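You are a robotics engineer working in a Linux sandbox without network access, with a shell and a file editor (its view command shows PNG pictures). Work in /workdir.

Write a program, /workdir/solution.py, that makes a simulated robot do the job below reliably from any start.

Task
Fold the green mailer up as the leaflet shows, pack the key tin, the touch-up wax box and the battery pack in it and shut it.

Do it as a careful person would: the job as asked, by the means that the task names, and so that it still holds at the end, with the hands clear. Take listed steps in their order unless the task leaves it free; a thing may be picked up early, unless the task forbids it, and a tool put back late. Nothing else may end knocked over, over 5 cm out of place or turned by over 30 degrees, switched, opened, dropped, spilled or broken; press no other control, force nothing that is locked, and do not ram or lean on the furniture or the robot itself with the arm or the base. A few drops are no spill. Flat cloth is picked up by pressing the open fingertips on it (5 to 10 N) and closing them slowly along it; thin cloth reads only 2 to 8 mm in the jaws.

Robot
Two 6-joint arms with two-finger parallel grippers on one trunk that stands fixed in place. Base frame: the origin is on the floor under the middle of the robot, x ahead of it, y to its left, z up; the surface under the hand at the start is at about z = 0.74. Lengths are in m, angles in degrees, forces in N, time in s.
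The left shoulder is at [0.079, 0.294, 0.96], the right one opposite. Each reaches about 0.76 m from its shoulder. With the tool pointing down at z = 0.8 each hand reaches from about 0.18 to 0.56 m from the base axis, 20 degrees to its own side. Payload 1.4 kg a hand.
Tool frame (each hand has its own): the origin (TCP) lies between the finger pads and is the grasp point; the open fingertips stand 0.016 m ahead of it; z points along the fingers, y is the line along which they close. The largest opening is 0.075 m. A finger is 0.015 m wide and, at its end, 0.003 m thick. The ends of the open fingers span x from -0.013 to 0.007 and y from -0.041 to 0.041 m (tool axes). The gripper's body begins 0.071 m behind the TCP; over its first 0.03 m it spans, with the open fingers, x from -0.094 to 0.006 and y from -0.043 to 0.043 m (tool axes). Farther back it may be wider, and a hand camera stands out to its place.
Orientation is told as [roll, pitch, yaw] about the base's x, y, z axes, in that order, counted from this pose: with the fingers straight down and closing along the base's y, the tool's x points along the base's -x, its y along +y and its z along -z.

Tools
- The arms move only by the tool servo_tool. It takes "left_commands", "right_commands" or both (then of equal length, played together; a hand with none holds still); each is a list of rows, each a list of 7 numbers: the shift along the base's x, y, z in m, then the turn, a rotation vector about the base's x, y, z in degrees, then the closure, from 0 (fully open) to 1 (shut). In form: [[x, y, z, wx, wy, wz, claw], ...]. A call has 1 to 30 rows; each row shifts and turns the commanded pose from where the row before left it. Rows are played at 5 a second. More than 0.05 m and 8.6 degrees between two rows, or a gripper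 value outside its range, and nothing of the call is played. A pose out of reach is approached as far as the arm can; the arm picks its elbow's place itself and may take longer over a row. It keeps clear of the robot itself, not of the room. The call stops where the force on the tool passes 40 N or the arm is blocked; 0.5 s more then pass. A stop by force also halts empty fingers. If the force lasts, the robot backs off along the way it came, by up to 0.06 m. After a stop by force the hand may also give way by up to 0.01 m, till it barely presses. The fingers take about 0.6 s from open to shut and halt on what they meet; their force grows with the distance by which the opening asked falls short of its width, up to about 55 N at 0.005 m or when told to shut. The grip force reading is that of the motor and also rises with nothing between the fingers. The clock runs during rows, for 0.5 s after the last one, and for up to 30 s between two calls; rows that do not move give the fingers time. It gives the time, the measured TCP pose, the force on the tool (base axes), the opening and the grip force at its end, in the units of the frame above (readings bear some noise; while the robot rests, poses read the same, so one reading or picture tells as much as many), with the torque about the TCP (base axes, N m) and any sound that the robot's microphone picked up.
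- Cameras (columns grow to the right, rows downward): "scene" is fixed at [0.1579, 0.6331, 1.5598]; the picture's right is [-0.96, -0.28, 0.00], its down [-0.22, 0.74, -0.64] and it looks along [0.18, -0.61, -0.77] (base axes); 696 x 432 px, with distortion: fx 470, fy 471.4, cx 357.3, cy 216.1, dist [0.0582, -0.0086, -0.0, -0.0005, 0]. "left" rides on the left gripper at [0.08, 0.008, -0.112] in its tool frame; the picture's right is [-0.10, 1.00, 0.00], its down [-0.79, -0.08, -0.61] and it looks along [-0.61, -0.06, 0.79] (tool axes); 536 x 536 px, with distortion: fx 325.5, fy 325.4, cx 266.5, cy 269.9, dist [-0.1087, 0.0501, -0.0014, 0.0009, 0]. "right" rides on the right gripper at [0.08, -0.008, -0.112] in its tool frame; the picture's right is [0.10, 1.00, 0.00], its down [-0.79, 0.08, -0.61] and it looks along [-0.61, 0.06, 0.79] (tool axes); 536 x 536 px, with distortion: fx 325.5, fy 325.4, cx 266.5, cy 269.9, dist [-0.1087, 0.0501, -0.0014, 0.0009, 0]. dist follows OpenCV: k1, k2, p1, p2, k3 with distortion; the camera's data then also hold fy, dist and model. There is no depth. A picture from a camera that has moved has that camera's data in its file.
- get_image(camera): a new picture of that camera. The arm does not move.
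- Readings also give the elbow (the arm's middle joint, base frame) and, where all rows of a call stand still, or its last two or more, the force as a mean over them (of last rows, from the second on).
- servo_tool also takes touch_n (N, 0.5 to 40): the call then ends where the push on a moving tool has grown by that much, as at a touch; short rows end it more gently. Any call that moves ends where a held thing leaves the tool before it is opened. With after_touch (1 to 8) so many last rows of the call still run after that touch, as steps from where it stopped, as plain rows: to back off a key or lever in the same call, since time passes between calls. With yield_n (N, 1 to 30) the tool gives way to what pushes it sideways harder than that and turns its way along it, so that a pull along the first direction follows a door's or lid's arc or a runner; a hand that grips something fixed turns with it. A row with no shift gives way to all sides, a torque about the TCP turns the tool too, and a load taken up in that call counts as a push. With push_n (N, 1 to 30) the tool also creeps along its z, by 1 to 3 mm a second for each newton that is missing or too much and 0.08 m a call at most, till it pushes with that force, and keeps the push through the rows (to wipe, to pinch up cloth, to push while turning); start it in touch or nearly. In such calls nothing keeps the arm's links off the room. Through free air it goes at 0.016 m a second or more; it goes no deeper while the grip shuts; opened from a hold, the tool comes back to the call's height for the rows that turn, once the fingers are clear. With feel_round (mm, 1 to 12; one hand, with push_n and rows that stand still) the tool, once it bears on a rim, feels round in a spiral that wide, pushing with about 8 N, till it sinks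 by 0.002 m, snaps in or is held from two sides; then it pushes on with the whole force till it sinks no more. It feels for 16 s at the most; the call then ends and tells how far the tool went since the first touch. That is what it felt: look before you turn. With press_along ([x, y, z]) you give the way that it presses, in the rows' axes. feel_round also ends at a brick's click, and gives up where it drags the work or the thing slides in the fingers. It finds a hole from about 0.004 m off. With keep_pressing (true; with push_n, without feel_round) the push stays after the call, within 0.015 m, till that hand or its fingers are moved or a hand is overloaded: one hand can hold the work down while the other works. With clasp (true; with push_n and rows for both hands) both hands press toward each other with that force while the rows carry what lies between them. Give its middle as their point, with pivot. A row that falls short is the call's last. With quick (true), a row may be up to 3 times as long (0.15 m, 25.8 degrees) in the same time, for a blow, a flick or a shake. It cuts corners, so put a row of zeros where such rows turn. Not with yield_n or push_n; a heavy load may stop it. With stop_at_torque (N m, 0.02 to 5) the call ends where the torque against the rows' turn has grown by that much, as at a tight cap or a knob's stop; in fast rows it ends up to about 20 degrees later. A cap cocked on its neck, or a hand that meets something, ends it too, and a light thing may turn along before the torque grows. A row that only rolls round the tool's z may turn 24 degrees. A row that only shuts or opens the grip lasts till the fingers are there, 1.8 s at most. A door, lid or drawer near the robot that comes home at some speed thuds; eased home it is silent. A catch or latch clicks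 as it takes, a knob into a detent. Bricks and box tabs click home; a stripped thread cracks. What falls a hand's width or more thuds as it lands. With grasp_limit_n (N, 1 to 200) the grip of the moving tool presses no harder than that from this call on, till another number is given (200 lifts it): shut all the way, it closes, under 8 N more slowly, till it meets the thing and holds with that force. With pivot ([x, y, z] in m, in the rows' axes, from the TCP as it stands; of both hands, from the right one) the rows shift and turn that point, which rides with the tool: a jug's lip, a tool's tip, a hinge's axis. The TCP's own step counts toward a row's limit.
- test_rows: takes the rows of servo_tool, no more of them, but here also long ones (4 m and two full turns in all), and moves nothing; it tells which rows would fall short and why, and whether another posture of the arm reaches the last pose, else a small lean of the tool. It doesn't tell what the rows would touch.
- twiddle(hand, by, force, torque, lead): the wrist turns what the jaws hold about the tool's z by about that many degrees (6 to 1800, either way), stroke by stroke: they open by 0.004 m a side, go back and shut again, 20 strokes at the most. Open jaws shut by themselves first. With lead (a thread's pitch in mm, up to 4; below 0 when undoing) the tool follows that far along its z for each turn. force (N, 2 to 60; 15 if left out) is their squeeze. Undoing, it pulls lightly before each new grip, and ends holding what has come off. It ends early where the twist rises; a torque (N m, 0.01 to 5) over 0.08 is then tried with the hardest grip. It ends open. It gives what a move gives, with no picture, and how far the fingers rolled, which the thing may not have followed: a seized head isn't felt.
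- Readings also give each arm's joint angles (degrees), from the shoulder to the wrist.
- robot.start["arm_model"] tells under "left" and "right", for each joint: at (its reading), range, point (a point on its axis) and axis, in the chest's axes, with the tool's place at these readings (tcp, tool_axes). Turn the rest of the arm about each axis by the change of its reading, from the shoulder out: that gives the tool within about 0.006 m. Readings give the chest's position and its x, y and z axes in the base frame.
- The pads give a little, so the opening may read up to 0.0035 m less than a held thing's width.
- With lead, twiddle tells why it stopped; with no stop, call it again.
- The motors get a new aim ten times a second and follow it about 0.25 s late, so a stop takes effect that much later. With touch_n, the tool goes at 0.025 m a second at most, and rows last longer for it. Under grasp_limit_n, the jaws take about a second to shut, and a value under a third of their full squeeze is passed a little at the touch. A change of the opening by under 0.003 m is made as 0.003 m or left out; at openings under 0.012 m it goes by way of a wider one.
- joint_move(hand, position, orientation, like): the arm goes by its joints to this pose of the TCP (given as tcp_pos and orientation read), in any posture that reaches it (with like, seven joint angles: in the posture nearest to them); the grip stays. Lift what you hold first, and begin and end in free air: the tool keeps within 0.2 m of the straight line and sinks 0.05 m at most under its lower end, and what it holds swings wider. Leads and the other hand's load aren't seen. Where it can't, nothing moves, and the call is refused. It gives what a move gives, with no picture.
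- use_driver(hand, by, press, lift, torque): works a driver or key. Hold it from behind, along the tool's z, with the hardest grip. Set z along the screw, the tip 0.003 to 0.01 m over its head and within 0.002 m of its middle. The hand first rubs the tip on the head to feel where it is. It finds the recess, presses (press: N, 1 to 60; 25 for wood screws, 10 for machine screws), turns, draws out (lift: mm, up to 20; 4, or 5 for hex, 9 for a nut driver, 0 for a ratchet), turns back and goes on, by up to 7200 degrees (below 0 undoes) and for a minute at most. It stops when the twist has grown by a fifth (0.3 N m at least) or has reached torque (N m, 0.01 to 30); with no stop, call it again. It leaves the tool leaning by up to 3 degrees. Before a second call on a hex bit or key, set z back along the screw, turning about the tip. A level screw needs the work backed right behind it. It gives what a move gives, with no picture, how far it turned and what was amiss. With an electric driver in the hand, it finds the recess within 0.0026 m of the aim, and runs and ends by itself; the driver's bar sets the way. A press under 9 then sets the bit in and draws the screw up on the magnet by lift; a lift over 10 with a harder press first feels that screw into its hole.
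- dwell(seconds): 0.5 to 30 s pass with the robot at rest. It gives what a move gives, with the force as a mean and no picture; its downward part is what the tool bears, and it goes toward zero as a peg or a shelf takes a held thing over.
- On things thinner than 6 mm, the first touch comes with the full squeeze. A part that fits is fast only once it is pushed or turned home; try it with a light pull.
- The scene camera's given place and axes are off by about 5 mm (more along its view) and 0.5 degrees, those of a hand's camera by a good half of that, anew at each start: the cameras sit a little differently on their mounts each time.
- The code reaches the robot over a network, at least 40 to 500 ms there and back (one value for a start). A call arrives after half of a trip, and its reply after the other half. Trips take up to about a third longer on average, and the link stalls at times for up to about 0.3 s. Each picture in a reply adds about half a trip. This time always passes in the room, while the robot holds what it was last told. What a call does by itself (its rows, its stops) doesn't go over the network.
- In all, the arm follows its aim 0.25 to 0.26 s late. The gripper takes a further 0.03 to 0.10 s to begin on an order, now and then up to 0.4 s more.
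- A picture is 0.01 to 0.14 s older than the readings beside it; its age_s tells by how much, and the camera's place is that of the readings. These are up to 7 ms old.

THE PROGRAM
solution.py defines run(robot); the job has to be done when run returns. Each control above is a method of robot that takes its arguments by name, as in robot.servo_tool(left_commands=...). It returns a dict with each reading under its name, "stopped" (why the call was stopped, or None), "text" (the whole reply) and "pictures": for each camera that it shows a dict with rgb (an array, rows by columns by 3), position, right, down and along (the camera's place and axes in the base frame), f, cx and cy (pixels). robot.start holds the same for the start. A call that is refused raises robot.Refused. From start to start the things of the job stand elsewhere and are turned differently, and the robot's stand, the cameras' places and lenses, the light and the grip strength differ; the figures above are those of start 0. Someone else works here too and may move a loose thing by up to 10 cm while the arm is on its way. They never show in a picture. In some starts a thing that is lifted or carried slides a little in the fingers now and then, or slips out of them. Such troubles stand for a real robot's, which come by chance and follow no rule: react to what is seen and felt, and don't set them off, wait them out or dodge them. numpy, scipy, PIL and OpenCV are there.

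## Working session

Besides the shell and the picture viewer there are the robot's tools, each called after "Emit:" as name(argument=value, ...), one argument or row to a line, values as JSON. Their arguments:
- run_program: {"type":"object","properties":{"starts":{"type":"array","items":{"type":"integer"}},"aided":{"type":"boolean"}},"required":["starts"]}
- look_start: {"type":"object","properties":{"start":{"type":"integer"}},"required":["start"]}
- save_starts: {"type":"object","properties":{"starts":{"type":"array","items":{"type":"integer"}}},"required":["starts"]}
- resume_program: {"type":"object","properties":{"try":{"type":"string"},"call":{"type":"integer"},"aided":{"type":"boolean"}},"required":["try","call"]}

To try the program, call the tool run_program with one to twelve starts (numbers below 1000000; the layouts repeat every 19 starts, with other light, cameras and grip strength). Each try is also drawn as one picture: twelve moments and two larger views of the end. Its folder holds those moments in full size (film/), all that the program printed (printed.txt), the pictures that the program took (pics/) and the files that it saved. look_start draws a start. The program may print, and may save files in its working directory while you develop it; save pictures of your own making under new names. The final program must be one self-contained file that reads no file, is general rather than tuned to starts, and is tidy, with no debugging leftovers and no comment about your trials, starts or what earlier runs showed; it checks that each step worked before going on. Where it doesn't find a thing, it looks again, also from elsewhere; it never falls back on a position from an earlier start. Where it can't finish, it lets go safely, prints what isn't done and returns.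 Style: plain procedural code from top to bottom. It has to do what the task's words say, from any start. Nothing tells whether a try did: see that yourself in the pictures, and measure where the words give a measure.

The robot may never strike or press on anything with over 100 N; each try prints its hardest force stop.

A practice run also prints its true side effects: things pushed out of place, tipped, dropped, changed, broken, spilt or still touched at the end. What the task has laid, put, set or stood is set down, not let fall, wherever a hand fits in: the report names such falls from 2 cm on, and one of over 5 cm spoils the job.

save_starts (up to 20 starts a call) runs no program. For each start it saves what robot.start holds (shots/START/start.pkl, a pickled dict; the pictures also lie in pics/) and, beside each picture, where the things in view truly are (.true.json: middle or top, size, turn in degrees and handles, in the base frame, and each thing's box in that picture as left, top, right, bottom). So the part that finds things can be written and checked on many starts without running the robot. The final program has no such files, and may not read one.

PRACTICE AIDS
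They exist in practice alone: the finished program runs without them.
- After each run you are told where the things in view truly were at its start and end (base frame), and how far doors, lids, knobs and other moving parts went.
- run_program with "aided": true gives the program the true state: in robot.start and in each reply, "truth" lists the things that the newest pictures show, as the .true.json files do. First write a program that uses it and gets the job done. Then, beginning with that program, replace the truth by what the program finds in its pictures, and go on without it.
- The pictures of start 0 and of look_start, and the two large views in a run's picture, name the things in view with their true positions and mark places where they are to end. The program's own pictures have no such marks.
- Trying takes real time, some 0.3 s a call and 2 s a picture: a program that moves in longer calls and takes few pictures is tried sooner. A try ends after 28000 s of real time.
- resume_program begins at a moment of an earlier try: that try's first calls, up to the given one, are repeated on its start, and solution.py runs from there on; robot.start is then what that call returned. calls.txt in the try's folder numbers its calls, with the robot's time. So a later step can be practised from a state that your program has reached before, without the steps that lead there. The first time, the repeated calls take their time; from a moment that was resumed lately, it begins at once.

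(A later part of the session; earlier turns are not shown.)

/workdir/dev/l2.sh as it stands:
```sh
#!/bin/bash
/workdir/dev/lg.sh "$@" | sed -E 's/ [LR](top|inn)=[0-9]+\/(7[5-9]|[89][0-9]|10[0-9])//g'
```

```bash
cd /workdir/src; cat f_fold.py
```

```text
# ---------------------------------------------------------------- folding

PALM = vec(6, 0, -71)


def spot(h, x, y, z):
    """A point for the left hand, as it is for the left hand or mirrored for the right one."""
    return vec(x, y * SIDE[h], z)


def slide(h, points, R, tip=TIP, step=30.0):
    glide(h, [at(point, R, tip) for point in points], step)


def hover(h, point, R):
    """Brings the shut fingers over a point of the mailer. Gives the tool axes, leaned as far as the arm needs."""
    R = mailer_frame()[1].T @ leaned(h, at(point, R))[1]
    swing(h, at(point + vec(-30, 0, 95), R), 0)
    return R


def press(h, point, R, force):
    point = vec(*point[:2], CARD + 3)
    glide(h, [at(point + vec(-14, 0, 37), R), at(point + 9 * UP, R)]
          + [pushing(h, point, R, -UP * force * k) for k in (0, 0.15, 0.4, 0.7, 1)], 20)
    say(h)
    if tip_place(h)[2] > 22:
        raise Trouble("the %s hand could not press the mailer down" % h)
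    may_have_moved(3, 1)


def hold(h, point, R, force=22.0):
    """Presses the mailer onto the table with the shut fingers."""
    R = hover(h, point, R)
    confirm(h)
    press(h, point, R, force)
    return R


def ease_off(h, *shifts):
    """Takes the push off the tool and moves it on by these shifts in the mailer's frame."""
    p, R = true_pose(h)
    glide(h, [(p, R)] + [(p + mailer_frame()[1] @ shift, R) for shift in shifts], 20)


def back_out(h, distance=90.0):
    p, R = true_pose(h)
    glide(h, [(p + 2 * UP, R), (p + 10 * UP - distance * R[:, 2], R)], 25)


def slide_blank(goal):
    """Slides the flat blank to the goal under the fingers of both hands, which lean the way that they go."""
    start, force = S.x[PLACE].copy(), 10
    points = {h: spot(h, np.clip(365 - (start[0] + goal[0]) / 2, -40, 95), 80, CARD + 3) for h in HANDS}
    ways = {h: unit(np.diff(placed(points[h][None], np.array([start, goal])), axis=0)[0, 0]) for h in HANDS}
    axes = {h: hold(h, points[h], turn(9 * np.cross(UP, ways[h] @ rz(start[2]))) @ upright(h, 0, 4), force) for h in HANDS}

    def pose(h, ahead=0):
        return pushing(h, points[h] + ahead, axes[h], force * (0.55 * ways[h] @ mailer_frame()[1] - UP))

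    poses = {h: [] for h in HANDS}
    for k in np.linspace(0, 1, 9)[1:]:
        S.x[PLACE] = start + (goal - start) * k
        for h in HANDS:
            poses[h].append(pose(h))
    if play({h: line(h, poses[h], 60) for h in HANDS}):
        say('left'); say('right')
        play({h: line(h, [pose(h, np.clip(points[h] - tip_place(h), -20, 20) * [1, 1, 0])], 5) for h in HANDS})
    say('left'); say('right')
    left, right = (tip_place(h) - points[h] for h in HANDS)
    S.x[PLACE] += *(mailer_frame()[1] @ (left + right) / 2)[:2], (right - left)[0] / 160 / RAD
    move({h: line(h, [true_pose(h), (true_pose(h)[0] + 70 * UP, true_pose(h)[1])]) for h in HANDS})
    may_have_moved(15, 5)


def pry(h, edge, out, length, R, finger, top, preload=25.0, gap=46.0):
    """Presses one pad against the edge of a flat panel and carries the edge up by friction, which leaves the
    panel standing open a little."""
    tip = pad(finger, gap)
    swing(h, at(edge + 8 * out + 60 * UP, R, tip), gap)
    slide(h, [edge + 8 * out + 14 * UP], R, tip)
    may_have_moved(1.5, 0.5)
    confirm(h)
    slide(h, [edge + 5 * out + 5 * UP, edge + 5 * out - 4 * UP], R, tip, 5)
    say(h, tip)
    slide(h, [edge + out * (5 - (preload + 5) * k / 6) + UP * (k / 2 - 4) for k in range(1, 7)], R, tip)
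    say(h, tip)
    path = [edge - out * preload + UP * z for z in np.arange(-0.3, 3.5, 0.7)]
    path += [edge + out * (length * (np.cos(a * RAD) - 1) - preload) + UP * length * np.sin(a * RAD)
             for a in np.linspace(6, top, 13)]
    slide(h, path, R, tip)
    say(h, tip); peek(h)
    ease_off(h, 0.6 * length * out - 0.1 * length * UP, 0.6 * length * out + 30 * UP)
    may_have_moved(5, 2)


def raise_handle(h):
    """Bends up the inner wall of one side, while the other hand holds the blank next to it."""
    swing(h, far_pose(h))
    hold(OTHER[h], spot(h, 16, 118, 0), sided(h, ry(-5) @ rx(40) @ DOWN), 15)
    pry(h, spot(h, 0, 229.6, 0), spot(h, 0, 1, 0), 65, sided(h, rx(-16) @ DOWN), SIDE[h], 65)
    expect(h + " top", 2, 2)
    expect(h + " inner", 31, 4)
    back_out(OTHER[h])


def take_handle(h):
    """Stands the inner wall upright between the jaws and grips it."""
    R, outer = sided(h, rx(-25) @ DOWN), pad(SIDE[h], OPENING)
    end = on_panel(h + " inner", spot(h, 0, 229.6, 0))
    start = spot(h, 22, abs(end[1]) + 12, 0)
    swing(h, at(start + 80 * UP, R, outer), OPENING)
    slide(h, [start + 8 * UP], R, outer)
    glide(h, [(*at(spot(h, 22, y, z), R, pad(SIDE[h], gap)), gap) for y, z, gap in ((202, 9, 50), (178, 15, 10))], 8)
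    set_gap(h, 0, grasp_limit_n=200)
    expect(h + " top", 20, 12)
    expect(h + " inner", 45, 12)


def tilted(point, tilt, pivot=-122.0):
    """A point of the blank, when the blank is tilted up about a line across it."""
    return vec(pivot, 0, 0) + ry(-tilt) @ (point - vec(pivot, 0, 0))


def handle_pose(h, tilt, slope=65):
    """The hand's pose on the handle, for a tilt of the blank and a slope of the handle."""
    R = sided(h, rx(slope - 90) @ DOWN)
    return at(tilted(spot(h, 22, 166.5, 3) - 16 * R[:, 2], tilt), ry(-tilt) @ R)


def move_by_handle(h, goal, tilt):
    """Slides the mailer to the goal by the gripped wall and tilts its far end up on the way."""
    start, poses = S.x[PLACE].copy(), []
    for k in np.linspace(0.1, 1, 10):
        S.x[PLACE] = start + (goal - start) * k
        poses.append(handle_pose(h, tilt * k ** 0.6))
    glide(h, poses, 12)


def drop_handle(h, tilt):
    p, R = handle_pose(h, tilt, 45)
    glide(h, [(p, R), (p, R, 20), (p - 15 * R[:, 2], R, 40), (p - 80 * R[:, 2], R)], 12)
    expect(h + " top", 2, 2)
    expect(h + " inner", 32, 3)


def lid_axes(h, point, slope):
    """Tool axes with which the flat side of the shut fingers lies under the lid."""
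    spin = max(min(slope - 90, 0), -np.interp(point[2], (55, 115), (5, 65)))
    yaw, aside = np.interp(abs(point[1]), (90, 180), (5, 22)), np.interp(slope, (90, 122, 145), (75, 58, 34))
    return sided(h, rz(yaw) @ rx(-aside) @ DOWN @ rz(spin))


def lid_pose(h, point, slope):
    return at(point, lid_axes(h, point, slope))


def polar(h, hinge, slope, radius, y):
    """A point at this slope and distance from a hinge across the blank."""
    return spot(h, hinge + radius * np.cos(slope * RAD), y, HALF_CARD + radius * np.sin(slope * RAD))


def across(h, back, aside):
    """Tool axes with the jaws closing along the mailer's x, leaning toward the robot and to the hand's side."""
    return sided(h, ry(-back) @ rx(-aside) @ rz(-90) @ DOWN)


def prop_lid(h, goal):
    """Brings the blank to the goal and leaves it tilted, with its lid on the other hand's fingers."""
    o = OTHER[h]
    take_handle(h)
    move_by_handle(h, goal, 32)
    say(h); peek(h)
    if S.reply[h + "_finger_gap"] < 0.001:
        raise Trouble("the side wall is not held")
    swing(o, lid_pose(o, spot(o, 140, 182, 100), 90), 0)
    glide(o, [lid_pose(o, spot(o, x, y, z), 28) for x, y, z in ((142, 175, 72), (148, 68, 72), (135, 68, 115), (128, 68, 140))], 15)
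    say(o); peek('scene')
    drop_handle(h, 32)
    peek('scene')


def crease_front(h):
    """Holds the front wall down while the other hand lifts all the rest."""
    o = OTHER[h]
    point = spot(h, -92, 30, 0)
    press(h, point, hover(h, point, across(h, 14, 12)), 22)
    peek(h, 'scene')
    glide(o, [lid_pose(o, polar(o, -59, a, 235, 68), a + 10) for a in range(36, 85, 6)], 15)
    say(o); peek('scene')
    glide(o, [lid_pose(o, polar(o, -59, a, 235, 68), a + 10) for a in range(78, 29, -6)], 20)
    back_out(h, 80)
    peek('scene')


def crease_moment(angle, rest=0.0):
    """What the crease of the front or back wall takes to be bent to an angle from where it rests, in N mm.
    Far over, the ears bear on the side walls and add to it."""
    return 10.5 * np.clip(angle - rest, 0, 20 + 0.38 * (angle - 20)) + np.interp(angle, (138, 150), (0, 250))


def press_base(h):
    """Presses the tilted base flat, which bends the back wall up over the other hand's fingers."""
    point = spot(h, -16, 45, 0)
    press(h, point, hover(h, point, across(h, 24, 20)), 22)
    may_have_moved(10, 3)
    expect("back", 52, 6)
    expect("front", 36, 4)
    expect("lid", 6, 4)
    expect(OTHER[h] + " wing", 10, 6)


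def slope_of(h, hinge, tip=TIP):
    x, _, z = tip_place(h, tip)
    return np.arctan2(z - 7, x - hinge) / RAD


def sweep_lid(h, first, most, last):
    """Pushes the lid over the base from behind, and lets it come back. Far over, the fingers slide down
    to the back wall, which spares the lid's crease."""
    def pose(a, moment):
        radius = np.interp(a, (60, 105, 122, 138), (135, 120, 90, 52))
        point = polar(h, 59, a + np.interp(a, (118, 138), (3, -6)), radius, 60)
        way = ry(-a) @ vec(-np.interp(a, (110, 125, 139, 147), (0, 0.6, 0.6, 0.3)), 0, 1)
        return pushing(h, point, lid_axes(h, point, a), way * moment / radius)

    done = push(h, [pose(a, crease_moment(a, first - 10)) for a in np.arange(most, first, -4)[::-1]], 14)
    say(h, tag=f'{slope_of(h, 59):.0f}'); peek('scene')
    if done and most > 140 and slope_of(h, 59) < most - 2:
        push(h, [pose(most, crease_moment(most) + 250)], 4)
        say(h, tag=f'{slope_of(h, 59):.0f}'); peek('scene')
    glide(h, [pose(a, 0.6 * crease_moment(a, 0.62 * (most - 20))) for a in np.arange(last, most, 7)[::-1]], 20)


def press_handle(h):
    R = sided(h, rx(-25) @ DOWN)
    glide(h, [pushing(h, spot(h, 22, 166.5, 3) - 16 * R[:, 2], R, -UP * force) for force in (0, 8, 16, 24)], 12)


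def start_back(h, goal):
    """Bends the back wall half way up, and leaves the other hand's fingers behind the lid."""
    prop_lid(h, goal + [8, 6 * SIDE[h], 2 * SIDE[h]])
    crease_front(h)
    press_base(h)
    sweep_lid(OTHER[h], angle("back"), 102, 42)
    expect("back", 51, 6)
    expect("lid", 2, 3)
    back_out(h, 80)
    may_have_moved(3, 1)
    look(h)


def fold_back(h, goal, most):
    """Sweeps the lid far over the base with the other hand, so that the back wall springs back to upright."""
    o = OTHER[h]
    if angle("back") < 38:
        start_back(h, goal)
    else:
        behind = max(angle("back") - 20, 27)
        swing(o, lid_pose(o, polar(o, 59, behind, 135, 195), 90), 0)
        glide(o, [lid_pose(o, polar(o, 59, behind, 135, 60), behind)], 18)
    take_handle(h)
    press_handle(h)
    say(h); peek(h)
    sweep_lid(o, min(angle("back"), 60), most, 66)
    expect("back", 80, 5)
    expect("lid", 4, 6)
    expect(o + " wing", 3, 4)
    for side in HANDS:
        expect(side + " back ear", -12, 5)
    glide(o, [lid_pose(o, polar(o, 59, 62, 135, 195), 90)], 18)
    swing(o, far_pose(o))
    drop_handle(h, 0)
    may_have_moved(8, 3)


def fold_front(h, force):
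    """Sweeps the front wall far over the base, so that it springs back to upright."""
    o, start, R, tip = OTHER[h], angle("front"), across(h, 20, 33), pad(-SIDE[h], 30)

    def pose(a, moment, away=0.0):
        radius = 44
        point = polar(h, -59, 180 - a, radius, 42) if a > 70 else polar(h, -59, 180 - a, 63, 52) + 19 * R[:, 2]
        normal = vec(np.sin(a * RAD), 0, np.cos(a * RAD))
        return pushing(h, point - normal * HALF_CARD - vec(away, 0, 0), R, normal * moment / radius, tip)

    hold(o, spot(o, 25, 55, 0), across(o, 16, 30), 25)
    p, axes = pose(start, 0, 14)
    swing(h, (p + 60 * UP, axes), 30)
    look(h)
    if push(h, [pose(start, 0, 14)] + [pose(a, crease_moment(a, start)) for a in np.linspace(start, 153, 21)], 12):
        say(h, tip, f'{180 - slope_of(h, -59, tip):.0f}'); peek(h)
        push(h, [pose(158, force * 44)], 4)
    expect("front", 80, 5)
    may_have_bent(4, "back")
    for side in HANDS:
        expect(side + " front ear", -20, 5)
    say(h, tip, f'{180 - slope_of(h, -59, tip):.0f}'); peek(h)
    p, axes = pose(72, 0, 6)
    glide(h, [pose(a, 0.6 * crease_moment(a, 90)) for a in np.linspace(145, 80, 8)] + [(p, axes), (p + 60 * UP, axes)], 14)
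    may_have_moved(8, 3)
    back_out(o)


def front_grip(h, above=0.0):
    return at(on_panel("front", spot(h, -101 - above, 42, 0)), across(h, np.clip(90 - angle("front"), 5, 22), 25))


def shift_box(goal):
    """Slides the box to the goal by its standing front wall."""
    h = "left" if ease("left", front_grip("left")) > min(ease("right", front_grip("right")), 12) else "right"
    swing(h, front_grip(h, 75), 40)
    confirm(h)
    glide(h, [front_grip(h, 45), front_grip(h)], 20)
    set_gap(h, 0, grasp_limit_n=40)
    start, poses = S.x[PLACE].copy(), []
    for k in np.linspace(0, 1, 6):
        S.x[PLACE] = start + (goal - start) * k
        poses.append(front_grip(h))
    glide(h, poses, 12)
    say(h)
    let_go(h, 36, 70)
    may_have_moved(6, 2)


def upright(h, back=25.0, aside=0.0):
    """Tool axes with the jaws closing along the mailer's y, leaning away from the lid and to the hand's side."""
    return sided(h, rx(-aside) @ ry(-back) @ DOWN)


def is_locked(h):
    return angle(h + " outer") > 80


def fold_ears(h, most, enough):
    """Sweeps the two ears of one side far in, so that they spring back to about square. The finger's height
    keeps a loose wall short of upright meanwhile, or the ear would dig into the card below it."""
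    loose = not is_locked(OTHER[h])
    for wall, s, back, aside in (("front", -1, 10, 36), ("back", 1, 20 if loose else 26, 51)):
        ear = "%s %s ear" % (h, wall)
        if angle(ear) >= enough:
            continue

        def pose(e, force, slope, radius=45.0, away=0.0):
            angles = {ear: e, wall: slope}
            point, behind = (on_panel(ear, spot(h, s * 89, 95.1 + radius, -d - away), angles) for d in (7, 8))
            R = across(h, back, np.interp(e, (60, 115), (aside, 33)))
            return pushing(h, vec(*point[:2], max(point[2], 29)), R, (point - behind) * force)

        start, slope = min(angle(ear), 25), angle(wall)
        p, axes = pose(start, 0, slope, 75, 19 + 7 * s)
        swing(h, (p + 50 * UP, axes), 0)
        confirm(h)
        glide(h, [pose(start, 0, slope, 75, 19 + 7 * s), pose(start, 0, slope, 46, 18 + 5 * s)], 14)
        glide(h, [pose(e, np.interp(e - start, (0, 25), (0, 4)), np.interp(e, (20, 80), (87, 80)) if loose else slope)
                  for e in np.linspace(start, most, 15)], 12)
        say(h); peek(h)
        expect(ear, 75, 6)
        if loose:
            expect(wall, 73 - 5 * s, 6)
        p, axes = pose(62, 0, 84, 44, 6)
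        glide(h, [pose(e, np.interp(e, (80, most), (0, 3)), 86) for e in np.linspace(most - 12, 72, 6)]
              + [(p, axes), (p + spot(h, -15, 20, 70), axes)], 14)
        may_have_moved(3, 1)
        peek(h)


def press_ear(h, wall):
    """Grips an ear and presses it down, which stands its wall upright."""
    s, ear = 1 if wall == "back" else -1, "%s %s ear" % (h, wall)

    def pose(slope, force, e=86, back=0.0):
        R, angles = upright(h, 29 + s * (slope - 70) / 2, 4), {wall: slope, ear: e}
        return pushing(h, on_panel(ear, spot(h, s * 88, 139, 0), angles) - back * R[:, 2], R, -UP * force)

    start = angle(wall)
    glide(h, [(*pose(start, 0, 78, 55), 36), pose(start, 0, 78, 25), pose(start, 0, 80)], 20)
    set_gap(h, 0, grasp_limit_n=30)
    glide(h, [pose(a, force) for a, force in zip(np.linspace(start, 92, 5), (0, 3, 6, 9, 11))], 8)
    say(h); peek(h)


def let_go(h, gap=36.0, distance=50.0):
    p, R = true_pose(h)
    glide(h, [(p, R), (p, R, gap), (p, R), (p + distance * UP, R)], 25)


def roll_pose(h, y, z, roll, gap, inward=0.0, up=0.0):
    R = upright(h, np.interp(y, (100, 180), (42, 24)), roll)
    return (*pushing(h, spot(h, 24, y, z), R, spot(h, 0, -inward, up), pad(-SIDE[h], gap)), gap)


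def raise_side(h):
    """Raises a side wall from under its outer crease and turns its inner half loosely over the ears."""
    swing(h, roll_pose(h, 245, 75, 45, 0)[:2], 0)
    look(h)
    glide(h, [roll_pose(h, y, z, 45, 0) for y, z in ((243, 12), (190, 9), (178, 11))], 14)
    glide(h, [roll_pose(h, *row) for row in (
        (170, 30, 45, 0, 1, 1), (157, 51, 42, 0, 1, 1), (143, 67, 40, 20, 1, 1),
        (112, 86, 40, 60), (85, 98, 40, 75), (61, 99, 39, 75), (55, 84, 31, 62), (53, 66, 16, 54), (53, 58, 8, 50))], 8)


def squeeze(h, force):
    """Changes the force of a grip. The gripper leaves small changes out, so it may have to open a little first."""
    set_gap(h, 0, grasp_limit_n=force)
    if (S.reply[h + "_grasp_force"] > 22) != (force > 22):
        set_gap(h, S.reply[h + "_finger_gap"] * 1000 + 4)
        set_gap(h, 0, grasp_limit_n=force)


def lock_side(h):
    """Pinches the two halves of a side wall together and presses their ridge down with the gripper's palm,
    till the tabs click into their slots."""
    def palm(force):
        return push(h, [pushing(h, spot(h, -39, 95.5, 66), upright(h, 46), -UP * force, PALM)], 6)

    S.clicks = 0
    glide(h, [roll_pose(h, *row) for row in ((55, 48, 0, 46), (62, 38, 0, 39), (74, 31, 0, 28), (82, 28, 0, 22))], 5)
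    say(h); peek(h)
    for forces in ((0, 14, 24, 31, 37), (31, 37, 43), (31, 37, 43), (37, 43, 49)):
        squeeze(h, 200)
        say(h, tag='pinch'); peek(h)
        if S.reply[h + "_finger_gap"] < 0.0065:
            raise Trouble("the side wall has not come round its ears")
        squeeze(h, 7)
        for force in forces:
            if (S.clicks and force > 24) or not palm(force):
                break
            say(h, PALM); peek(h)
        if S.clicks:
            break
        palm(24)
    for name in ("outer", "top", "inner", "front ear", "back ear"):
        expect(h + " " + name, 90, 0.5)
    expect("front", 88.5, 1.2)
    expect("back", 89.5, 1.2)
    may_have_moved(4, 2)


def side_grip(h, force=0.0, above=0.0):
    return pushing(h, spot(h, 5, 95, 26 + above), upright(h, 28), -UP * force)


def hold_side(h):
    """Grips a locked side wall and presses it down."""
    swing(h, side_grip(h, above=80), 40)
    confirm(h)
    glide(h, [side_grip(h, above=55), side_grip(h)], 20)
    set_gap(h, 0, grasp_limit_n=40)
    glide(h, [side_grip(h, force) for force in (6, 14)], 10)


def roll_side(h):
    """Rolls a side wall over its ears and locks it. For the first side the other hand stands the end walls
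    upright by their other ears; for the second the first side does."""
    o = OTHER[h]
    first = not is_locked(o)
    if first:
        hold(o, spot(o, 0, 40, 0), upright(o, 25, 5))
    else:
        hold_side(o)
    raise_side(h)
    say(h); peek(h)
    if first:
        back_out(o, 100)
        press_ear(o, "front")
        let_go(o)
        press_ear(o, "back")
    lock_side(h)
    let_go(o, 36, 70)
    let_go(h, 36, 70)
```

```bash
cd /workdir/src; cat h_close.py z_run.py x_dev.py e9.py; echo ------; cat ../old/src_062/h_close.py
```

```text
# ---------------------------------------------------------------- shutting

def sideways(h, away=0.0):
    """Tool axes for the jaws to go round the standing lid from the side. Farther off, the tool turns a little
    to spare the wrist."""
    return sided(h, rz(2 + away / 9)) @ across(h, 0, 65 - away / 12)


def lid_grip(h, away=0.0):
    return at(on_panel("lid", spot(h, 176, 68, 0)) - away * sideways(h)[:, 2], sideways(h, away))


def hold_lid(h):
    """Pinches the lid across the flat wing."""
    swing(h, lid_grip(h, 100), 40)
    confirm(h)
    glide(h, [lid_grip(h, 85), lid_grip(h)], 20)
    set_gap(h, 0, grasp_limit_n=200)
    may_have_moved(4, 1.5)
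    say(h); peek(h)


def release_lid(h):
    p, R = true_pose(h)
    glide(h, [(p, R), (p, R, 40), (p - 70 * R[:, 2], R)], 20)


def bend(h, panel, hinge, out, length, reach, most):
    """Pushes a wing or the flap forward round its crease with one finger. Past square, the other finger
    closes in behind the lid."""
    R, start = sideways(h), np.clip(angle(panel) - 20, 0, 72)

    def pose(a, away=0.0, share=1.0):
        angles, gap = {panel: a}, 58 if a < 98 else reach * np.sin(a * RAD) + 8
        point, behind = (on_panel(panel, hinge + reach * out - d * UP, angles)
                         for d in (away + 2 + 3 * np.cos(a * RAD / 2) ** 2, 99))
        force = unit(point - behind) * share * crease_moment(a) * length / 190 / reach
        return (*pushing(h, point, R, force, pad(-SIDE[h], gap)), gap)

    p, axes, _ = pose(start, 19, 0)
    swing(h, (p - 70 * axes[:, 2], mailer_frame()[1] @ sideways(h, 110)), 58)
    confirm(h)
    glide(h, [pose(start, 19, 0)], 20)
    glide(h, [pose(a) for a in np.arange(most, start, -9)[::-1]], 12)
    say(h); peek(h)
    if most < 120:
        glide(h, [pose(a, 3, 0) for a in (80, 65, 50, 35)], 15)


def fold_flap(h, most):
    """Folds the flap only so far that its spring will press it against the front wall, which keeps the lid shut."""
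    hold_lid(OTHER[h])
    bend(h, "flap", spot(h, 236.3, 20, 0), vec(1, 0, 0), 165, 42, most)
    expect("flap", 58, 8)
    back_out(h, 80)
    release_lid(OTHER[h])


def fold_wing(h):
    """Pinches a wing flat against the lid, so that it will spring back to a little past square."""
    hinge, out = spot(h, 166, 87.2, 0), spot(h, 0, 1, 0)
    bend(h, h + " wing", hinge, out, 105, 36, 135)
    glide(h, [(*at(on_panel("lid", hinge - 26 * out + (gap / 2 - 6) * UP), sideways(h)), gap) for gap in (38, 30, 22, 14)], 12)
    set_gap(h, 0, grasp_limit_n=200)
    say(h); peek(h)
    expect(h + " wing", 100, 5)
    may_have_moved(4, 1.5)


def release_wing(h):
    """Opens the jaws round the lid and the wing, which springs back, and draws the hand off."""
    p, R = true_pose(h)
    forward = mailer_frame()[1] @ vec(-1, 0, 0)
    glide(h, [(p, R)] + [(p + forward * (gap / 2 - 6), R, gap) for gap in (14, 34, 54, 72)]
          + [(p + mailer_frame()[1] @ spot(h, -30, 110, 20), R)], 20)


def fold_wings():
    """One hand holds the lid while the other folds its wing, and then by that wing's pinch."""
    h = "right" if angle("right wing") > angle("left wing") + 20 else "left"
    hold_lid(OTHER[h])
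    fold_wing(h)
    release_lid(OTHER[h])
    fold_wing(OTHER[h])
    for h in HANDS:
        release_wing(h)
    may_have_moved(6, 3)


def flap_push(h, slope, flap, rest, away=0.0):
    """The hand's pose with its shut fingers on the face of the flap, which would rest at a smaller angle."""
    point, behind = (on_panel("flap", spot(h, 268, 14, -d - away), {"lid": slope, "flap": flap}) for d in (5, 6))
    force = 0.45 * crease_moment(flap, rest) / 32
    return pushing(h, point, across(h, np.interp(slope + flap, (105, 160), (5, 30)), 45), unit(point - behind) * force)


def lid_push(h, slope, more=0.0):
    """The hand's pose with its shut fingers on the back of the lid."""
    depth = np.interp(slope, (0, 25), (12, 5))
    point, behind = (on_panel("lid", spot(h, 216, 16, -d - depth), {"lid": slope}) for d in (0, 1))
    force = 1.2 * crease_moment(slope) / 94 + more
    return pushing(h, point, across(h, np.interp(slope, (0, 50), (0, 6)), 42), unit(point - behind) * force)


def shut_lid(h):
    """Lowers the lid with one hand. The other first backs the box, then pushes the flap in behind the front wall."""
    o, rest = OTHER[h], min(angle("flap"), 90)
    R = across(o, 35, 45)
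    swing(o, at(spot(o, -100, 70, 100), R), 0)
    confirm(o)
    glide(o, [at(spot(o, -80, 16, 45), R), pushing(o, spot(o, -66, 16, 42), R, vec(1, 0, 0))], 15)
    p, axes = lid_push(h, -6)
    swing(h, (p - 70 * axes[:, 2], axes), 0)
    confirm(h)
    glide(h, [(p, axes)], 20)
    glide(h, [lid_push(h, a) for a in range(0, 53, 4)], 12)
    say(h); peek(h, o)
    glide(o, [at(spot(o, x, 16, z), R) for x, z in ((-108, 55), (-118, 125))] + [flap_push(o, 52, rest, rest, 18)], 20)
    say(o); peek(h, o)
    for slope, flap in ((52, rest), (52, rest + 15), (52, max(rest, 88)), (53, 100), (55, 106), (59, 106), (63, 106), (67, 105), (71, 104)):
        move({h: line(h, [lid_push(h, slope)], 8), o: line(o, [flap_push(o, slope, flap, rest)], 8)})
        say(h,tag=str(slope)); say(o,tag=str(round(flap))); peek(h, o)
    ease_off(o, vec(-15, 0, 3), spot(o, -45, 60, 50))
    peek(h,o)
    glide(h, [lid_push(h, a, 4) for a in (74, 78, 82, 86, 90)], 12)
    say(h); peek(h)
    push(h, [lid_push(h, 91, 12)], 5)
    say(h); peek(h)
    ease_off(h, 10 * UP, 70 * UP)
    expect("lid", 90, 2)
    expect("flap", 90, 3)
    may_have_moved(6, 3)
    peek(h, o)


# ---------------------------------------------------------------- the job

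def withdraw():
    """Sets down what is carried, and takes both hands off the mailer."""
    for h in HANDS:
        S.aim[h] = read_pose(S.reply, h)
        p, R = S.aim[h]
        if S.carried and S.gap[h] == 0 and S.reply[h + "_finger_gap"] > 0.01:
            play({h: steps((p, R, 0), (vec(*p[:2], TABLE + 20), R, 0), 10)}, touch_n=8)
            release(h)
            p, R = S.aim[h]
        if p[2] < TABLE + 200:
            gap = max(S.gap[h], S.reply[h + "_finger_gap"] * 1000 + 18)
            away = 50 * UP - 50 * R[:, 2] if R[2, 2] < -0.6 else -90 * R[:, 2]
            play({h: [(p, R, gap)] * 3 + steps((p, R, gap), (p + away, R, gap), 20)})
    S.carried = None


def attempt(aim, step):
    try:
        step()
    except Trouble as trouble:
        print("%s: %s" % (aim, trouble))
        withdraw()
        may_have_moved(8, 3)


def achieve(aim, is_done, step, check, tries=3):
    """Does a step and checks it, till its aim is reached. The step is told how often it has been tried."""
    for count in range(tries):
        if not is_done():
            attempt(aim, lambda: step(count))
            check()
    if not is_done():
        raise Trouble(aim)
    stage(aim)


def near(goal, shift, yaw):
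    return np.linalg.norm(S.x[:2] - goal[:2]) < shift and abs(S.x[2] - goal[2]) < yaw


def make_room(goal):
    """Sets aside the things that lie in the way, and squares the blank up on the table."""
    squared = vec(np.clip(S.x[0], 310, goal[0]), goal[1], 0)

    def route():
        return S.x[PLACE], S.x[PLACE] if near(squared, 26, 10) else squared, goal

    def blocking():
        return [thing for thing in S.things if in_the_way(thing.size, thing.place, route())]

    def step(count):
        if not blocking():
            slide_blank(squared)
            survey()
        for thing in blocking():
            set_aside(thing, route())

    def check():
        find_things(S.things)
        track(S.views[:1], 0.45)

    achieve("making room for the blank", lambda: near(squared, 26, 10) and not blocking(), step, check, 9)


def square_box(goal, shift=16, yaw=6):
    achieve("squaring the box up", lambda: near(goal, shift, yaw), lambda count: shift_box(goal), survey)


def fold_walls(goal):
    for h in ("right", "left"):
        achieve("bending the %s side's end up" % h, lambda: angle(h + " inner") > 18, lambda count: raise_handle(h),
                lambda: survey(h + " inner"), 4)
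    achieve("raising the back wall", lambda: angle("back") > 64, lambda count: fold_back("left", goal, 159 + 2 * count),
            lambda: survey("back", "front"))
    for force in (29, 34, 38):
        if angle("front") < 78:
            attempt("raising the front wall", lambda: fold_front("left", force))
            survey("front")
    achieve("raising the front wall", lambda: angle("front") > 68, lambda count: fold_front("left", 34), lambda: survey("front"), 2)


def turn_ears_in(h, goal, most, enough):
    square_box(goal)
    hold(OTHER[h], spot(h, 0, -40, 0), upright(OTHER[h], 27, 10))
    fold_ears(h, most, enough)
    back_out(OTHER[h])


def check_side(h):
    """Looks at a side wall after a try to lock it. One that has sprung open may have any shape."""
    survey(h + " outer")
    if not is_locked(h):
        for name, value, spread in (("top", 25, 10), ("inner", 65, 15), ("front ear", 72, 10), ("back ear", 72, 10)):
            expect(h + " " + name, value, spread)
        may_have_bent(0 if is_locked(OTHER[h]) else 9, "front", "back")
        survey(h + " outer")


def fold_sides(goal):
    ears = {h: (h + " front ear", h + " back ear") for h in HANDS}
    for h in ("right", "left"):
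        achieve("folding the %s ears in" % h, lambda: min(map(angle, ears[h])) >= 60,
                lambda count: turn_ears_in(h, goal, 142 + 4 * count, 60), lambda: survey(*ears[h]))
    for h in ("right", "left"):
        def roll(count):
            """Once the end walls are upright, the side wall jams under an ear that stands out."""
            most, enough = (158, 78) if is_locked(OTHER[h]) else (146, 60)
            if angle(h + " outer") < 25 and min(map(angle, ears[h])) < enough:
                turn_ears_in(h, goal, most, enough)
                survey(*ears[h])
            square_box(goal)
            roll_side(h)

        achieve("locking the %s side" % h, lambda: is_locked(h), roll, lambda: check_side(h))


def pack_things():
    find_things(S.things)
    for thing in S.things:
        achieve("packing the " + thing.name, lambda: is_packed(thing), lambda count: pack(thing),
                lambda: is_packed(thing) or find_things([thing]), 4)
    survey()


def shut_box():
    goal, wings = vec(380, 8, 0), ("left wing", "right wing")
    square_box(goal, 15, 5)
    achieve("folding the flap", lambda: angle("flap") > 75, lambda count: fold_flap("left"), lambda: survey("flap"))
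    achieve("folding the wings", lambda: min(map(angle, wings)) > 80, lambda count: fold_wings(), lambda: survey(*wings), 2)
    achieve("shutting the lid", lambda: angle("lid") > 84, lambda count: shut_lid("left"), lambda: survey("lid"), 2)


def run(robot):
    begin(robot)
    S.things = list_things()
    try:
        first_shots = [make_shot(robot.start, name) for name in robot.start["pictures"]]
        find_mailer(vec(370, 0, 0), vec(230, 260, 180))
        for h in HANDS:
            learn_arm(h)
        find_things(S.things)
        find_table(S.views + first_shots)
        goal = vec(max(np.clip(S.x[0] - 15, 390, 405), S.table.near + 130), np.clip(S.x[1], 20, 50), 0)
        make_room(goal)
        fold_walls(goal)
        fold_sides(goal)
        pack_things()
        shut_box()
        print("The mailer is folded, packed and shut.")
    except (Trouble, robot.Refused) as trouble:
        print("Not done: %s, and what comes after it." % trouble)
        withdraw()


# ---------------------------------------------------------------- development only
import pickle, os
np.set_printoptions(precision=2,suppress=True,linewidth=190)
TN={'front wall':'front','back wall':'back','lid':'lid','tuck flap':'flap'}
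for a in HANDS:
    for k,v in {'front ear':'front ear','back ear':'back ear','outer wall':'outer','wall top':'top','inner wall':'inner','lid wing':'wing'}.items(): TN[a+' '+k]=a+' '+v
def short(n): return n if ' ' not in n else n[0].upper()+''.join(w[0] for w in n.split()[1:]) if 'ear' in n else n[0].upper()+n.split()[1][:3]
def overlay(shot,scale=1):
    im=(255*(np.clip(shot.rgb,0,255)/255)**.75*(.6+.4*shot.clear[...,None])).astype(np.uint8)
    im=cv2.resize(im,None,fx=scale,fy=scale)
    px,ac,pan,J=visible_edges(shot,S.x,np.ones(len(NAMES),bool))
    if len(px):
        ok=edge_profile(shot,px,ac,1)[0].max(1)>.45
        for p,o in zip(px,ok): cv2.circle(im,tuple(np.rint((p+.5)*scale-.5).astype(int)),1,(255,255,0) if o else (255,0,0),-1)
    return im if shot.name=='scene' else im[::-1,::-1][int(100*scale):]
def save(n): pickle.dump({k:v for k,v in S.__dict__.items() if k not in('robot','views')},open(n+'.pkl','wb'))
def load(robot,f):
    S.__dict__.update(pickle.load(open('/workdir/runs/'+f+'.pkl','rb'))); S.robot=robot; S.reply=robot.start
    for h in HANDS:
        if not getattr(DEV,'dry',0) and np.linalg.norm(read_pose(S.reply,h)[0]-S.aim[h][0])>6: S.aim[h]=read_pose(S.reply,h)
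    S.clicks=0; S.__dict__.setdefault('carried',None)
    if 'gap' not in S.__dict__: S.gap={h:75*(1-S.grip[h]) for h in HANDS}
DEV=SimpleNamespace(log=[],n=0,truth={},quiet=False,pics=True,cheat=False,last={})
_make,_track,_play=make_shot,track,play
def make_shot(reply,name):
    DEV.truth={t['name']:t for t in reply.get('truth',[])}; DEV.reply=reply
    shot=_make(reply,name); shot.truth=DEV.truth; return shot
def track(shots,enough):
    unsure=[n for n in NAMES[1:] if S.cov[ANGLE[n],ANGLE[n]]>15**2]
    x0=S.x.copy(); c0=S.cov.copy(); h=shots[0].name
    tip=lambda: tip_place(h) if h in HANDS else S.x[:3].copy()
    a=tip(); q=_track(shots,enough); DEV.n+=1; truth={}
    for shot in shots: truth.update(shot.truth)
    T={TN[n[13:]]:t['now'] for n,t in truth.items() if n[13:] in TN and 'now' in t}; m=truth.get('green mailer')
    txt=' '.join(f"{short(n)}={angle(n):.0f}"+(f"/{T[n]:.0f}" if n in T and abs(T[n]-angle(n))>1.5 else '') for n in NAMES[1:] if n in T and (abs(T[n]-x0[ANGLE[n]])>3.5 or abs(angle(n)-x0[ANGLE[n]])>3.5 or n in(unsure or{})) or n not in T and n in (unsure or {}))
    if not DEV.quiet: print(f" #{DEV.n} {''.join(s.name[0] for s in shots)} t{S.reply['time']:.0f} {S.found.sum():.0f}/{S.shown.sum():.0f}{'' if q else ' FAIL'} d{np.round(tip()-a).astype(int)} box{np.round(S.x[:3]).astype(int)}"+(f" T[{m['centre'][0]*1000:.0f} {m['centre'][1]*1000:.0f} {m['yaw']+90:.0f}]"+(f" tilt{m['tilt']}" if m['tilt'] else '') if m else ''),txt)
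    if DEV.cheat:
        for n,v in T.items(): expect(n,v,1.5)
    if DEV.pics:
        cv2.imwrite(f'o{DEV.n:03d}.jpg',np.hstack([cv2.resize(im,(im.shape[1]*432//im.shape[0],432)) for im in map(overlay,shots)])[...,::-1])
        pickle.dump((x0,c0,dict(S.seen_at),{k:v for k,v in S.reply.items() if k!='pictures'},[(s.name,s.lens,s.q,s.gap) for s in shots],unsure,truth),open(f'o{DEV.n:03d}.pkl','wb'))
    return q
def play(paths,**o):
    ok=_play(paths,**o); r=S.reply
    if ok and DEV.pics: DEV.log.append((dict(S.aim),{k:v for k,v in r.items() if k not in('pictures','truth','text')})); pickle.dump(DEV.log,open('log.pkl','wb'))
    extra={k:v for k,v in r.items() if k not in S.robot.start and k not in('truth',) and 'allow a turn' not in k and 'mean force' not in k and 'so far' not in k and 'stopped in' not in k}
    if not ok or extra: print(' !!',r['time'],str(r['stopped'])[:70],str(extra)[:160])
    return ok
def say(h,tip=TIP,tag=''):
    p,R=S.aim[h]; q=arm_angles(h,p,R)[0]; p,R=arm_pose(h,q+joint_error(h,q)); o,A=mailer_frame()
    print(f"  {tag} {h[0]} t{S.reply['time']:.0f} aim{np.round(A.T@(p+R@tip-o),1)} at{np.round(tip_place(h,tip),1)} F{np.round(A.T@S.reply[h+'_contact_force'],0)} gap{S.reply[h+'_finger_gap']*1000:.1f}")
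def peek(*cams,tag=''):
    T={}
    for c in cams: T.update({t['name']:t for t in S.robot.get_image(camera=c).get('truth',[])})
    m=T.get('green mailer',{})
    if DEV.cheat and tag=='set':
        for n,t in T.items():
            if n[13:] in TN and 'now' in t: expect(TN[n[13:]],t['now'],1.5)
    now={short(TN[n[13:]]):t['now'] for n,t in sorted(T.items()) if n[13:] in TN and 'now' in t}
    if m: now.update(x=m['centre'][0]*1000,y=m['centre'][1]*1000,yaw=m['yaw']+90,tilt=m['tilt'])
    new={k:v for k,v in now.items() if abs(v-DEV.last.get(k,0))>1.5}; DEV.last.update(new)
    print('  TRUE',tag,' '.join(f"{k}={v:.0f}" for k,v in new.items()))
_save=save
def save(n): _save(n); print('SAVED',n,S.calls)
class Counted:
    def __init__(s,r): s.r=r; s.start=r.start; s.Refused=r.Refused
    def __getattr__(s,k):
        def f(**a): S.calls+=1; return getattr(s.r,k)(**a)
        return f
_begin,_load=begin,load
def begin(robot): _begin(robot); S.robot=Counted(robot); S.calls=0
def load(robot,f,calls=None):
    _load(robot,f); S.robot=Counted(robot)
    if calls: S.calls=calls

import builtins
def print(*a,**k):
    if getattr(DEV,'dry',0) or not DEV.pics or not os.path.isdir('/workdir/src') and 0: return builtins.print(*a,**k)
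    with open('log.txt','a') as f: builtins.print(*a,**k,file=f)
def stage(aim):
    print('== DONE',aim,'t',S.reply['time'],'call',S.calls); _save('c%d'%S.calls) if DEV.pics else 0
def note(thing,fits):
    t=DEV.truth.get(thing.name); p=max(fits,key=lambda f:f[1])
    if p[1]>.45 and p[3] is thing: print('   ',thing.name[:3],np.round(p[0]).astype(int),' '.join(f'{f[1]:.2f}' for f in fits),*([np.round([t['centre'][0]*1000,t['centre'][1]*1000,t['yaw']]).astype(int)] if t else []))


def run(robot):
    load(robot,'063_start16/c448',448)
    try:
        square_box(vec(380,8,0))
        shut_lid('left'); survey('lid'); stage('lid')
        S.robot.dwell(seconds=20); peek('left','right')
        R=across('right',35,45)
        swing('left',far_pose('left'))
        swing('right', at(vec(-90,-20,45),R),0); glide('right',[at(vec(-45,-20,42),R)],10); peek('right'); S.robot.dwell(seconds=10); peek('right')
    except Trouble as t: print('trouble',t)
------


# ---------------------------------------------------------------- shutting

def sideways(h, away=0.0):
    """Tool axes for the jaws to go round the standing lid from the side. Farther off, the tool turns a little
    to spare the wrist."""
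    return sided(h, rz(2 + away / 9)) @ across(h, 0, 65 - away / 12)


def lid_grip(h, away=0.0):
    return at(on_panel("lid", spot(h, 176, 68, 0)) - away * sideways(h)[:, 2], sideways(h, away))


def hold_lid(h):
    """Pinches the lid across the flat wing."""
    swing(h, lid_grip(h, 100), 40)
    look(h)
    glide(h, [lid_grip(h, 85), lid_grip(h)], 20)
    set_gap(h, 0, grasp_limit_n=200)
    say(h); peek(h)


def release_lid(h, gap):
    p, R = true_pose(h)
    glide(h, [(p, R), (p, R, gap), (p - 70 * R[:, 2], R)], 20)


def wrap(h, panel, hinge, out, length, reach, before_pinch=None):
    """Pushes a wing or the flap forward round its crease with one finger, till it lies between the jaws with
    the lid, and pinches the two flat together, so that it springs back to about square."""
    R, tip = sideways(h), lambda gap: pad(-SIDE[h], gap)

    def pose(a, gap, radius=reach, away=0.0, share=1.0):
        angles = {panel: a}
        point, behind = (on_panel(panel, hinge + radius * out - d * UP, angles)
                         for d in (away + 2 + 3 * np.cos(a * RAD / 2) ** 2, 99))
        return (*pushing(h, point, R, unit(point - behind) * share * crease_moment(a) * length / 190 / radius, tip(gap)), gap)

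    p, axes, _ = pose(0, 58, reach, 19, 0)
    swing(h, (p - 70 * axes[:, 2], mailer_frame()[1] @ sideways(h, 110)), 58)
    look(h)
    glide(h, [pose(0, 58, reach, 19, 0)], 20)
    glide(h, [pose(a, 58) for a in range(0, 91, 9)], 12)
    say(h, tip(58)); peek(h)
    glide(h, [pose(a, reach * np.sin(a * RAD) + 8) for a in range(99, 136, 9)], 12)
    say(h, tip(46)); peek(h)
    if before_pinch:
        before_pinch()
    glide(h, [(*at(on_panel("lid", hinge - 0.72 * reach * out + (gap / 2 - 6) * UP), R), gap) for gap in (38, 30, 22, 14)], 12)
    set_gap(h, 8, grasp_limit_n=200)
    say(h); peek(h)
    expect(panel, 95, 6)


def unwrap(h, way):
    """Opens the jaws round the lid and a folded panel, which springs back, and draws the hand off."""
    p, R = true_pose(h)
    forward = mailer_frame()[1] @ vec(-1, 0, 0)
    glide(h, [(p, R)] + [(p + forward * (gap / 2 - 6), R, gap) for gap in (14, 34, 54, 72)]
          + [(p + 30 * forward + mailer_frame()[1] @ way, R)], 20)


def fold_flap(h):
    o = OTHER[h]
    hold_lid(o)
    wrap(h, "flap", spot(h, 236.3, 20, 0), vec(1, 0, 0), 165, 42, lambda: release_lid(o, 12))
    unwrap(h, spot(h, 0, 50, 60))


def fold_wing(h):
    wrap(h, h + " wing", spot(h, 166, 87.2, 0), spot(h, 0, 1, 0), 105, 36)


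def fold_wings():
    """One hand holds the lid while the other folds its wing, and then by that wing's pinch."""
    hold_lid("right")
    fold_wing("left")
    release_lid("right", 40)
    fold_wing("right")
    for h in HANDS:
        unwrap(h, spot(h, 0, 110, 20))


def lid_push(h, slope, force):
    """The hand's pose with its shut fingers on the back of the lid."""
    angles = {"lid": slope}
    point, behind = (on_panel("lid", spot(h, 210, 18, -d - np.interp(slope, (0, 25), (12, 5))), angles) for d in (0, 1))
    return pushing(h, point, across(h, np.interp(slope, (0, 50), (0, 10)), 42), unit(point - behind) * force)


def flap_push(h, slope, flap, force):
    """The hand's pose with its shut fingers on the face of the flap."""
    angles = {"lid": slope, "flap": flap}
    point, behind = (on_panel("flap", spot(h, 262, 22, -d), angles) for d in (5, 6))
    return pushing(h, point, across(h, 28, 45), unit(point - behind) * force)


def shut_lid(h):
    """Lowers the lid with one hand. The other first backs the box, then pushes the flap in behind the front wall."""
    o = OTHER[h]
    R = across(o, 28, 45)

    def lower(*slopes):
        glide(h, [lid_push(h, a, crease_moment(a) / 88) for a in slopes], 12)
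        say(h); peek(h, o)

    swing(o, at(spot(o, -90, 70, 100), R), 0)
    look(o)
    glide(o, [at(spot(o, -78, 22, 45), R), pushing(o, spot(o, -64, 22, 42), R, vec(2, 0, 0))], 15)
    p, axes = lid_push(h, -6, 0)
    swing(h, (p - 70 * axes[:, 2], axes), 0)
    look(h)
    glide(h, [(p, axes)], 20)
    lower(*range(0, 49, 6))
    glide(o, [at(spot(o, x, 22, z), R) for x, z in ((-85, 50), (-90, 100))]
          + [flap_push(o, 48, flap, force) for flap, force in ((75, 0), (92, 0), (98, 2), (102, 4))], 12)
    say(o); peek(h, o)
    for slopes in ((52, 56, 60), (63, 66, 69)):
        move({h: line(h, [lid_push(h, a, 7) for a in slopes]), o: line(o, [flap_push(o, a, 102, 4) for a in slopes])})
        say(h); say(o); peek(h, o)
    ease_off(o, vec(-15, 0, 3), spot(o, -45, 60, 50))
    lower(73, 77, 81, 86, 90)
    for force in (12, 20):
        push(h, [lid_push(h, 91, force)], 5)
        say(h); peek(h, o)
    ease_off(h, 10 * UP, 70 * UP)
    peek(h, o)
```

```bash
cd /workdir/src; cat dry.py | head -80; cat t9.py; cd ..; dev/l2.sh 063_start16 "" 70 170 | tail -60
```

```text
"""kinematic dry run of solution.py with clearance log.  dry.py START [-c] [-v]"""
import sys,pickle,json,os,runpy,io,contextlib,traceback,numpy as np
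from scipy.spatial import cKDTree,ConvexHull
from scipy.spatial.transform import Rotation
LOW={}
def main(n,coll,verbose):
    os.makedirs('/tmp/dry',exist_ok=True); os.chdir('/tmp/dry')
    g=runpy.run_path('/workdir/solution.py')['run'].__globals__; S=g['S']; H=g['HANDS']; g['DEV'].pics=False; g['DEV'].dry=True
    st=pickle.load(open(f'/workdir/shots/{n}/start.pkl','rb')); T={}
    for c in ['scene','left','right']:
        for t in json.load(open(f'/workdir/shots/{n}/pics/000_{c}.true.json'))['things']: T[t['name']]=t
    g['DEV'].T=T; m=T['green mailer']; log={}; snaps={}
    def bx(x,y,z,d=9):
        G=np.stack(np.meshgrid(*[np.linspace(a,b,max(2,int(abs(b-a)/d)+1)) for a,b in (x,y,z)],indexing='ij'),-1)
        k=np.ones(G.shape[:3],bool); k[1:-1,1:-1,1:-1]=False; return G[k]
    def local(h,gap):
        out={}
        for s,nm in((1,'f+'),(-1,'f-')):
            P=[]
            for z in np.r_[np.arange(16,-20,-3.),np.arange(-20,-72,-5.)]:
                x0=np.interp(-z,[-16,40,66],[-6,-50,-94]); t=np.interp(-z,[-16,0,45,66],[2.5,6,22,22])
                for x in np.linspace(x0,6,max(3,int((6-x0)/7))): P+=[(x,s*gap/2,z),(x,s*(gap/2+t*np.interp(x,[-94,-20],[.5,1])),z)]
            out[nm]=np.array(P)
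        a=np.radians(np.arange(0,360,20)); s=g['SIDE'][h]
        out['body']=np.vstack([bx((-94,6),(-45,45),(-101,-71))]+[np.c_[-44+31*np.cos(a),31*np.sin(a),a*0+z] for z in range(-105,-200,-12)])
        out['cam']=np.vstack([bx((76,102),(-13+8*s,13+8*s),(-134,-108)),bx((-14,80),(-6,6),(-130,-118))])
        return out
    cache={}
    def cloud(h,p,R,gap):
        k=(h,round(gap/2)); cache.setdefault(k,None)
        if cache[k] is None: cache[k]=local(h,2*k[1])
        C={a:b@R.T+p for a,b in cache[k].items()}; q=g['arm_angles'](h,p,R)[0]; _,_,P,ax=g['arm_chain'](h,q); w=p-R@[44,0,166.3]; tb=g['tube']
        C['wrist']=np.vstack([tb(w-30*g['SIDE'][h]*ax[4],w+90*g['SIDE'][h]*ax[4],30),tb(w,P[3],34)]); C['fore']=np.vstack([tb(P[3],(P[2]+P[3])/2,38),tb(P[2],(P[2]+P[3])/2,40)]); return C
    def pd(P,V):
        E=np.roll(V,-1,0)-V; d=P[:,None,:2]-V
        t=np.clip((d*E).sum(-1)/(E*E).sum(-1),0,1); e=np.linalg.norm(d-t[...,None]*E,axis=-1).min(1)
        z=np.abs(P[:,2])-1.4
        return np.where(g['inside'](P[:,:2],V),z,np.hypot(e,np.maximum(z,0)))
    def where():
        fs=[f for f in traceback.extract_stack() if f.filename.endswith('solution.py') and f.name not in('f','play','_play','move','push','travel','glide','swing','set_gap','run','<dictcomp>','slide','hop','press','hold')] or [f for f in traceback.extract_stack() if f.name=='run']
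        return '>'.join(f.name for f in fs[:-1][-1:])+'>'+fs[-1].name+'['+fs[-1].line[:34]+']'
    class F:
        start=dict(st,truth=list(T.values())); t=0; calls=0; Refused=KeyboardInterrupt
        pose={h:g['read_pose'](st,h) for h in H}; gap={h:75. for h in H}
        def rep(s):
            r={k:v for k,v in st.items() if k!='pictures'}; r['time']=round(s.t,1); s.calls+=1; r['stopped']=None
            for h in H:
                p,R=s.pose[h]; low=min((p+R@[x,y*s.gap[h]/2,16])[2] for x in(-6,6) for y in(-1,1))
                r[h+'_tcp_pos']=list((p+[0,0,max(0,741.5-low)])/1000); r[h+'_orientation']=list(Rotation.from_matrix(R@g['DOWN']).as_euler('xyz',degrees=True)); r[h+'_finger_gap']=max(s.gap[h],2.5,S.carried.size[1] if getattr(S,'carried',0) else 0)/1000; r[h+'_contact_force']=[0,0,20*(low<747.5)]
            return r
        def servo_tool(s,**k):
            rows={h:np.array(k[h+'_commands']) for h in H if h+'_commands' in k}; tag=where(); L=log.setdefault(tag,{})
            for i in range(len(next(iter(rows.values())))):
                s.t+=.2
                for h,a in rows.items():
                    assert len(a)<=30 and np.linalg.norm(a[i,:3])<.05 and np.linalg.norm(a[i,3:6])<8.6
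                    p,R=s.pose[h]; s.pose[h]=p+a[i,:3]*1000,g['turn'](a[i,3:6])@R; s.gap[h]=75*(1-a[i,6])
                    sp=g['arm_angles'](h,*s.pose[h])[1]
                    if sp<4: L[h[0]+' range']=min(L.get(h[0]+' range',99),sp)
                if not coll: continue
                C={h:cloud(h,*s.pose[h],s.gap[h]) for h in H}; x=S.x.copy()
                for h in rows:
                    P=np.vstack(list(C[h].values())); P=P[P[:,2]<740+34]-[x[0],x[1],740]
                    if len(P): LOW.setdefault(tag,[]).append(P)
                for h in H:
                    near=[(np.linalg.norm(p-s.pose[h][0]),k) for k,(hh,p,a) in enumerate(g['DEV'].marks) if hh==h]
                    if near and min(near)[0]<10 and any(w in tag for w in('sweep','fold_front','fold_ears','press_ear','wrap','shut','lower')):
                        for nm,v in g['DEV'].marks[min(near)[1]][2].items(): x[g['ANGLE'][nm]]=v
                Fr=g['panel_frames'](x)
                def put(k,d,lim):
                    if d<lim:
                        if d<L.get(k,99)-.5: snaps[tag+' '+k]=(C,Fr)
                        L[k]=min(L.get(k,99),d)
                d,j=cKDTree(np.vstack(list(C['left'].values()))).query(np.vstack(list(C['right'].values())),distance_upper_bound=40); i2=d.argmin()
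                if d[i2]<32:
                    nm=lambda h,i:np.repeat(list(C[h]),[len(v) for v in C[h].values()])[i]
                    put(f"l.{nm('left',j[i2])}~r.{nm('right',i2)}",d[i2],32)
                for h in rows:
                    for k2,P in C[h].items():
                        put(f'{h[0]}.{k2}/plate',np.hypot(np.maximum(P[:,0]-165,0),np.maximum(np.maximum(P[:,2]-845,800-P[:,2]),0)).min(),16)
from geo import *
import pickle
for run,lo,hi in (('050',-8,None),('051',0,None),('052',0,None)):
    L=pickle.load(open(f'/workdir/runs/{run}_start3/log.pkl','rb'))
    for aim,r in L[lo:hi]:
        p,R=read_pose(r,'right'); print(run,r['time'],(p-aim['right'][0]).round(0),turn_of(R@aim['right'][1].T).round(1),np.round(r['right_contact_force']),r['right_finger_gap'],[k[:50] for k in r if not k.startswith(('left','right','chest','time','stopped'))])sed: -e expression #1, char 0: no previous regular expression
```

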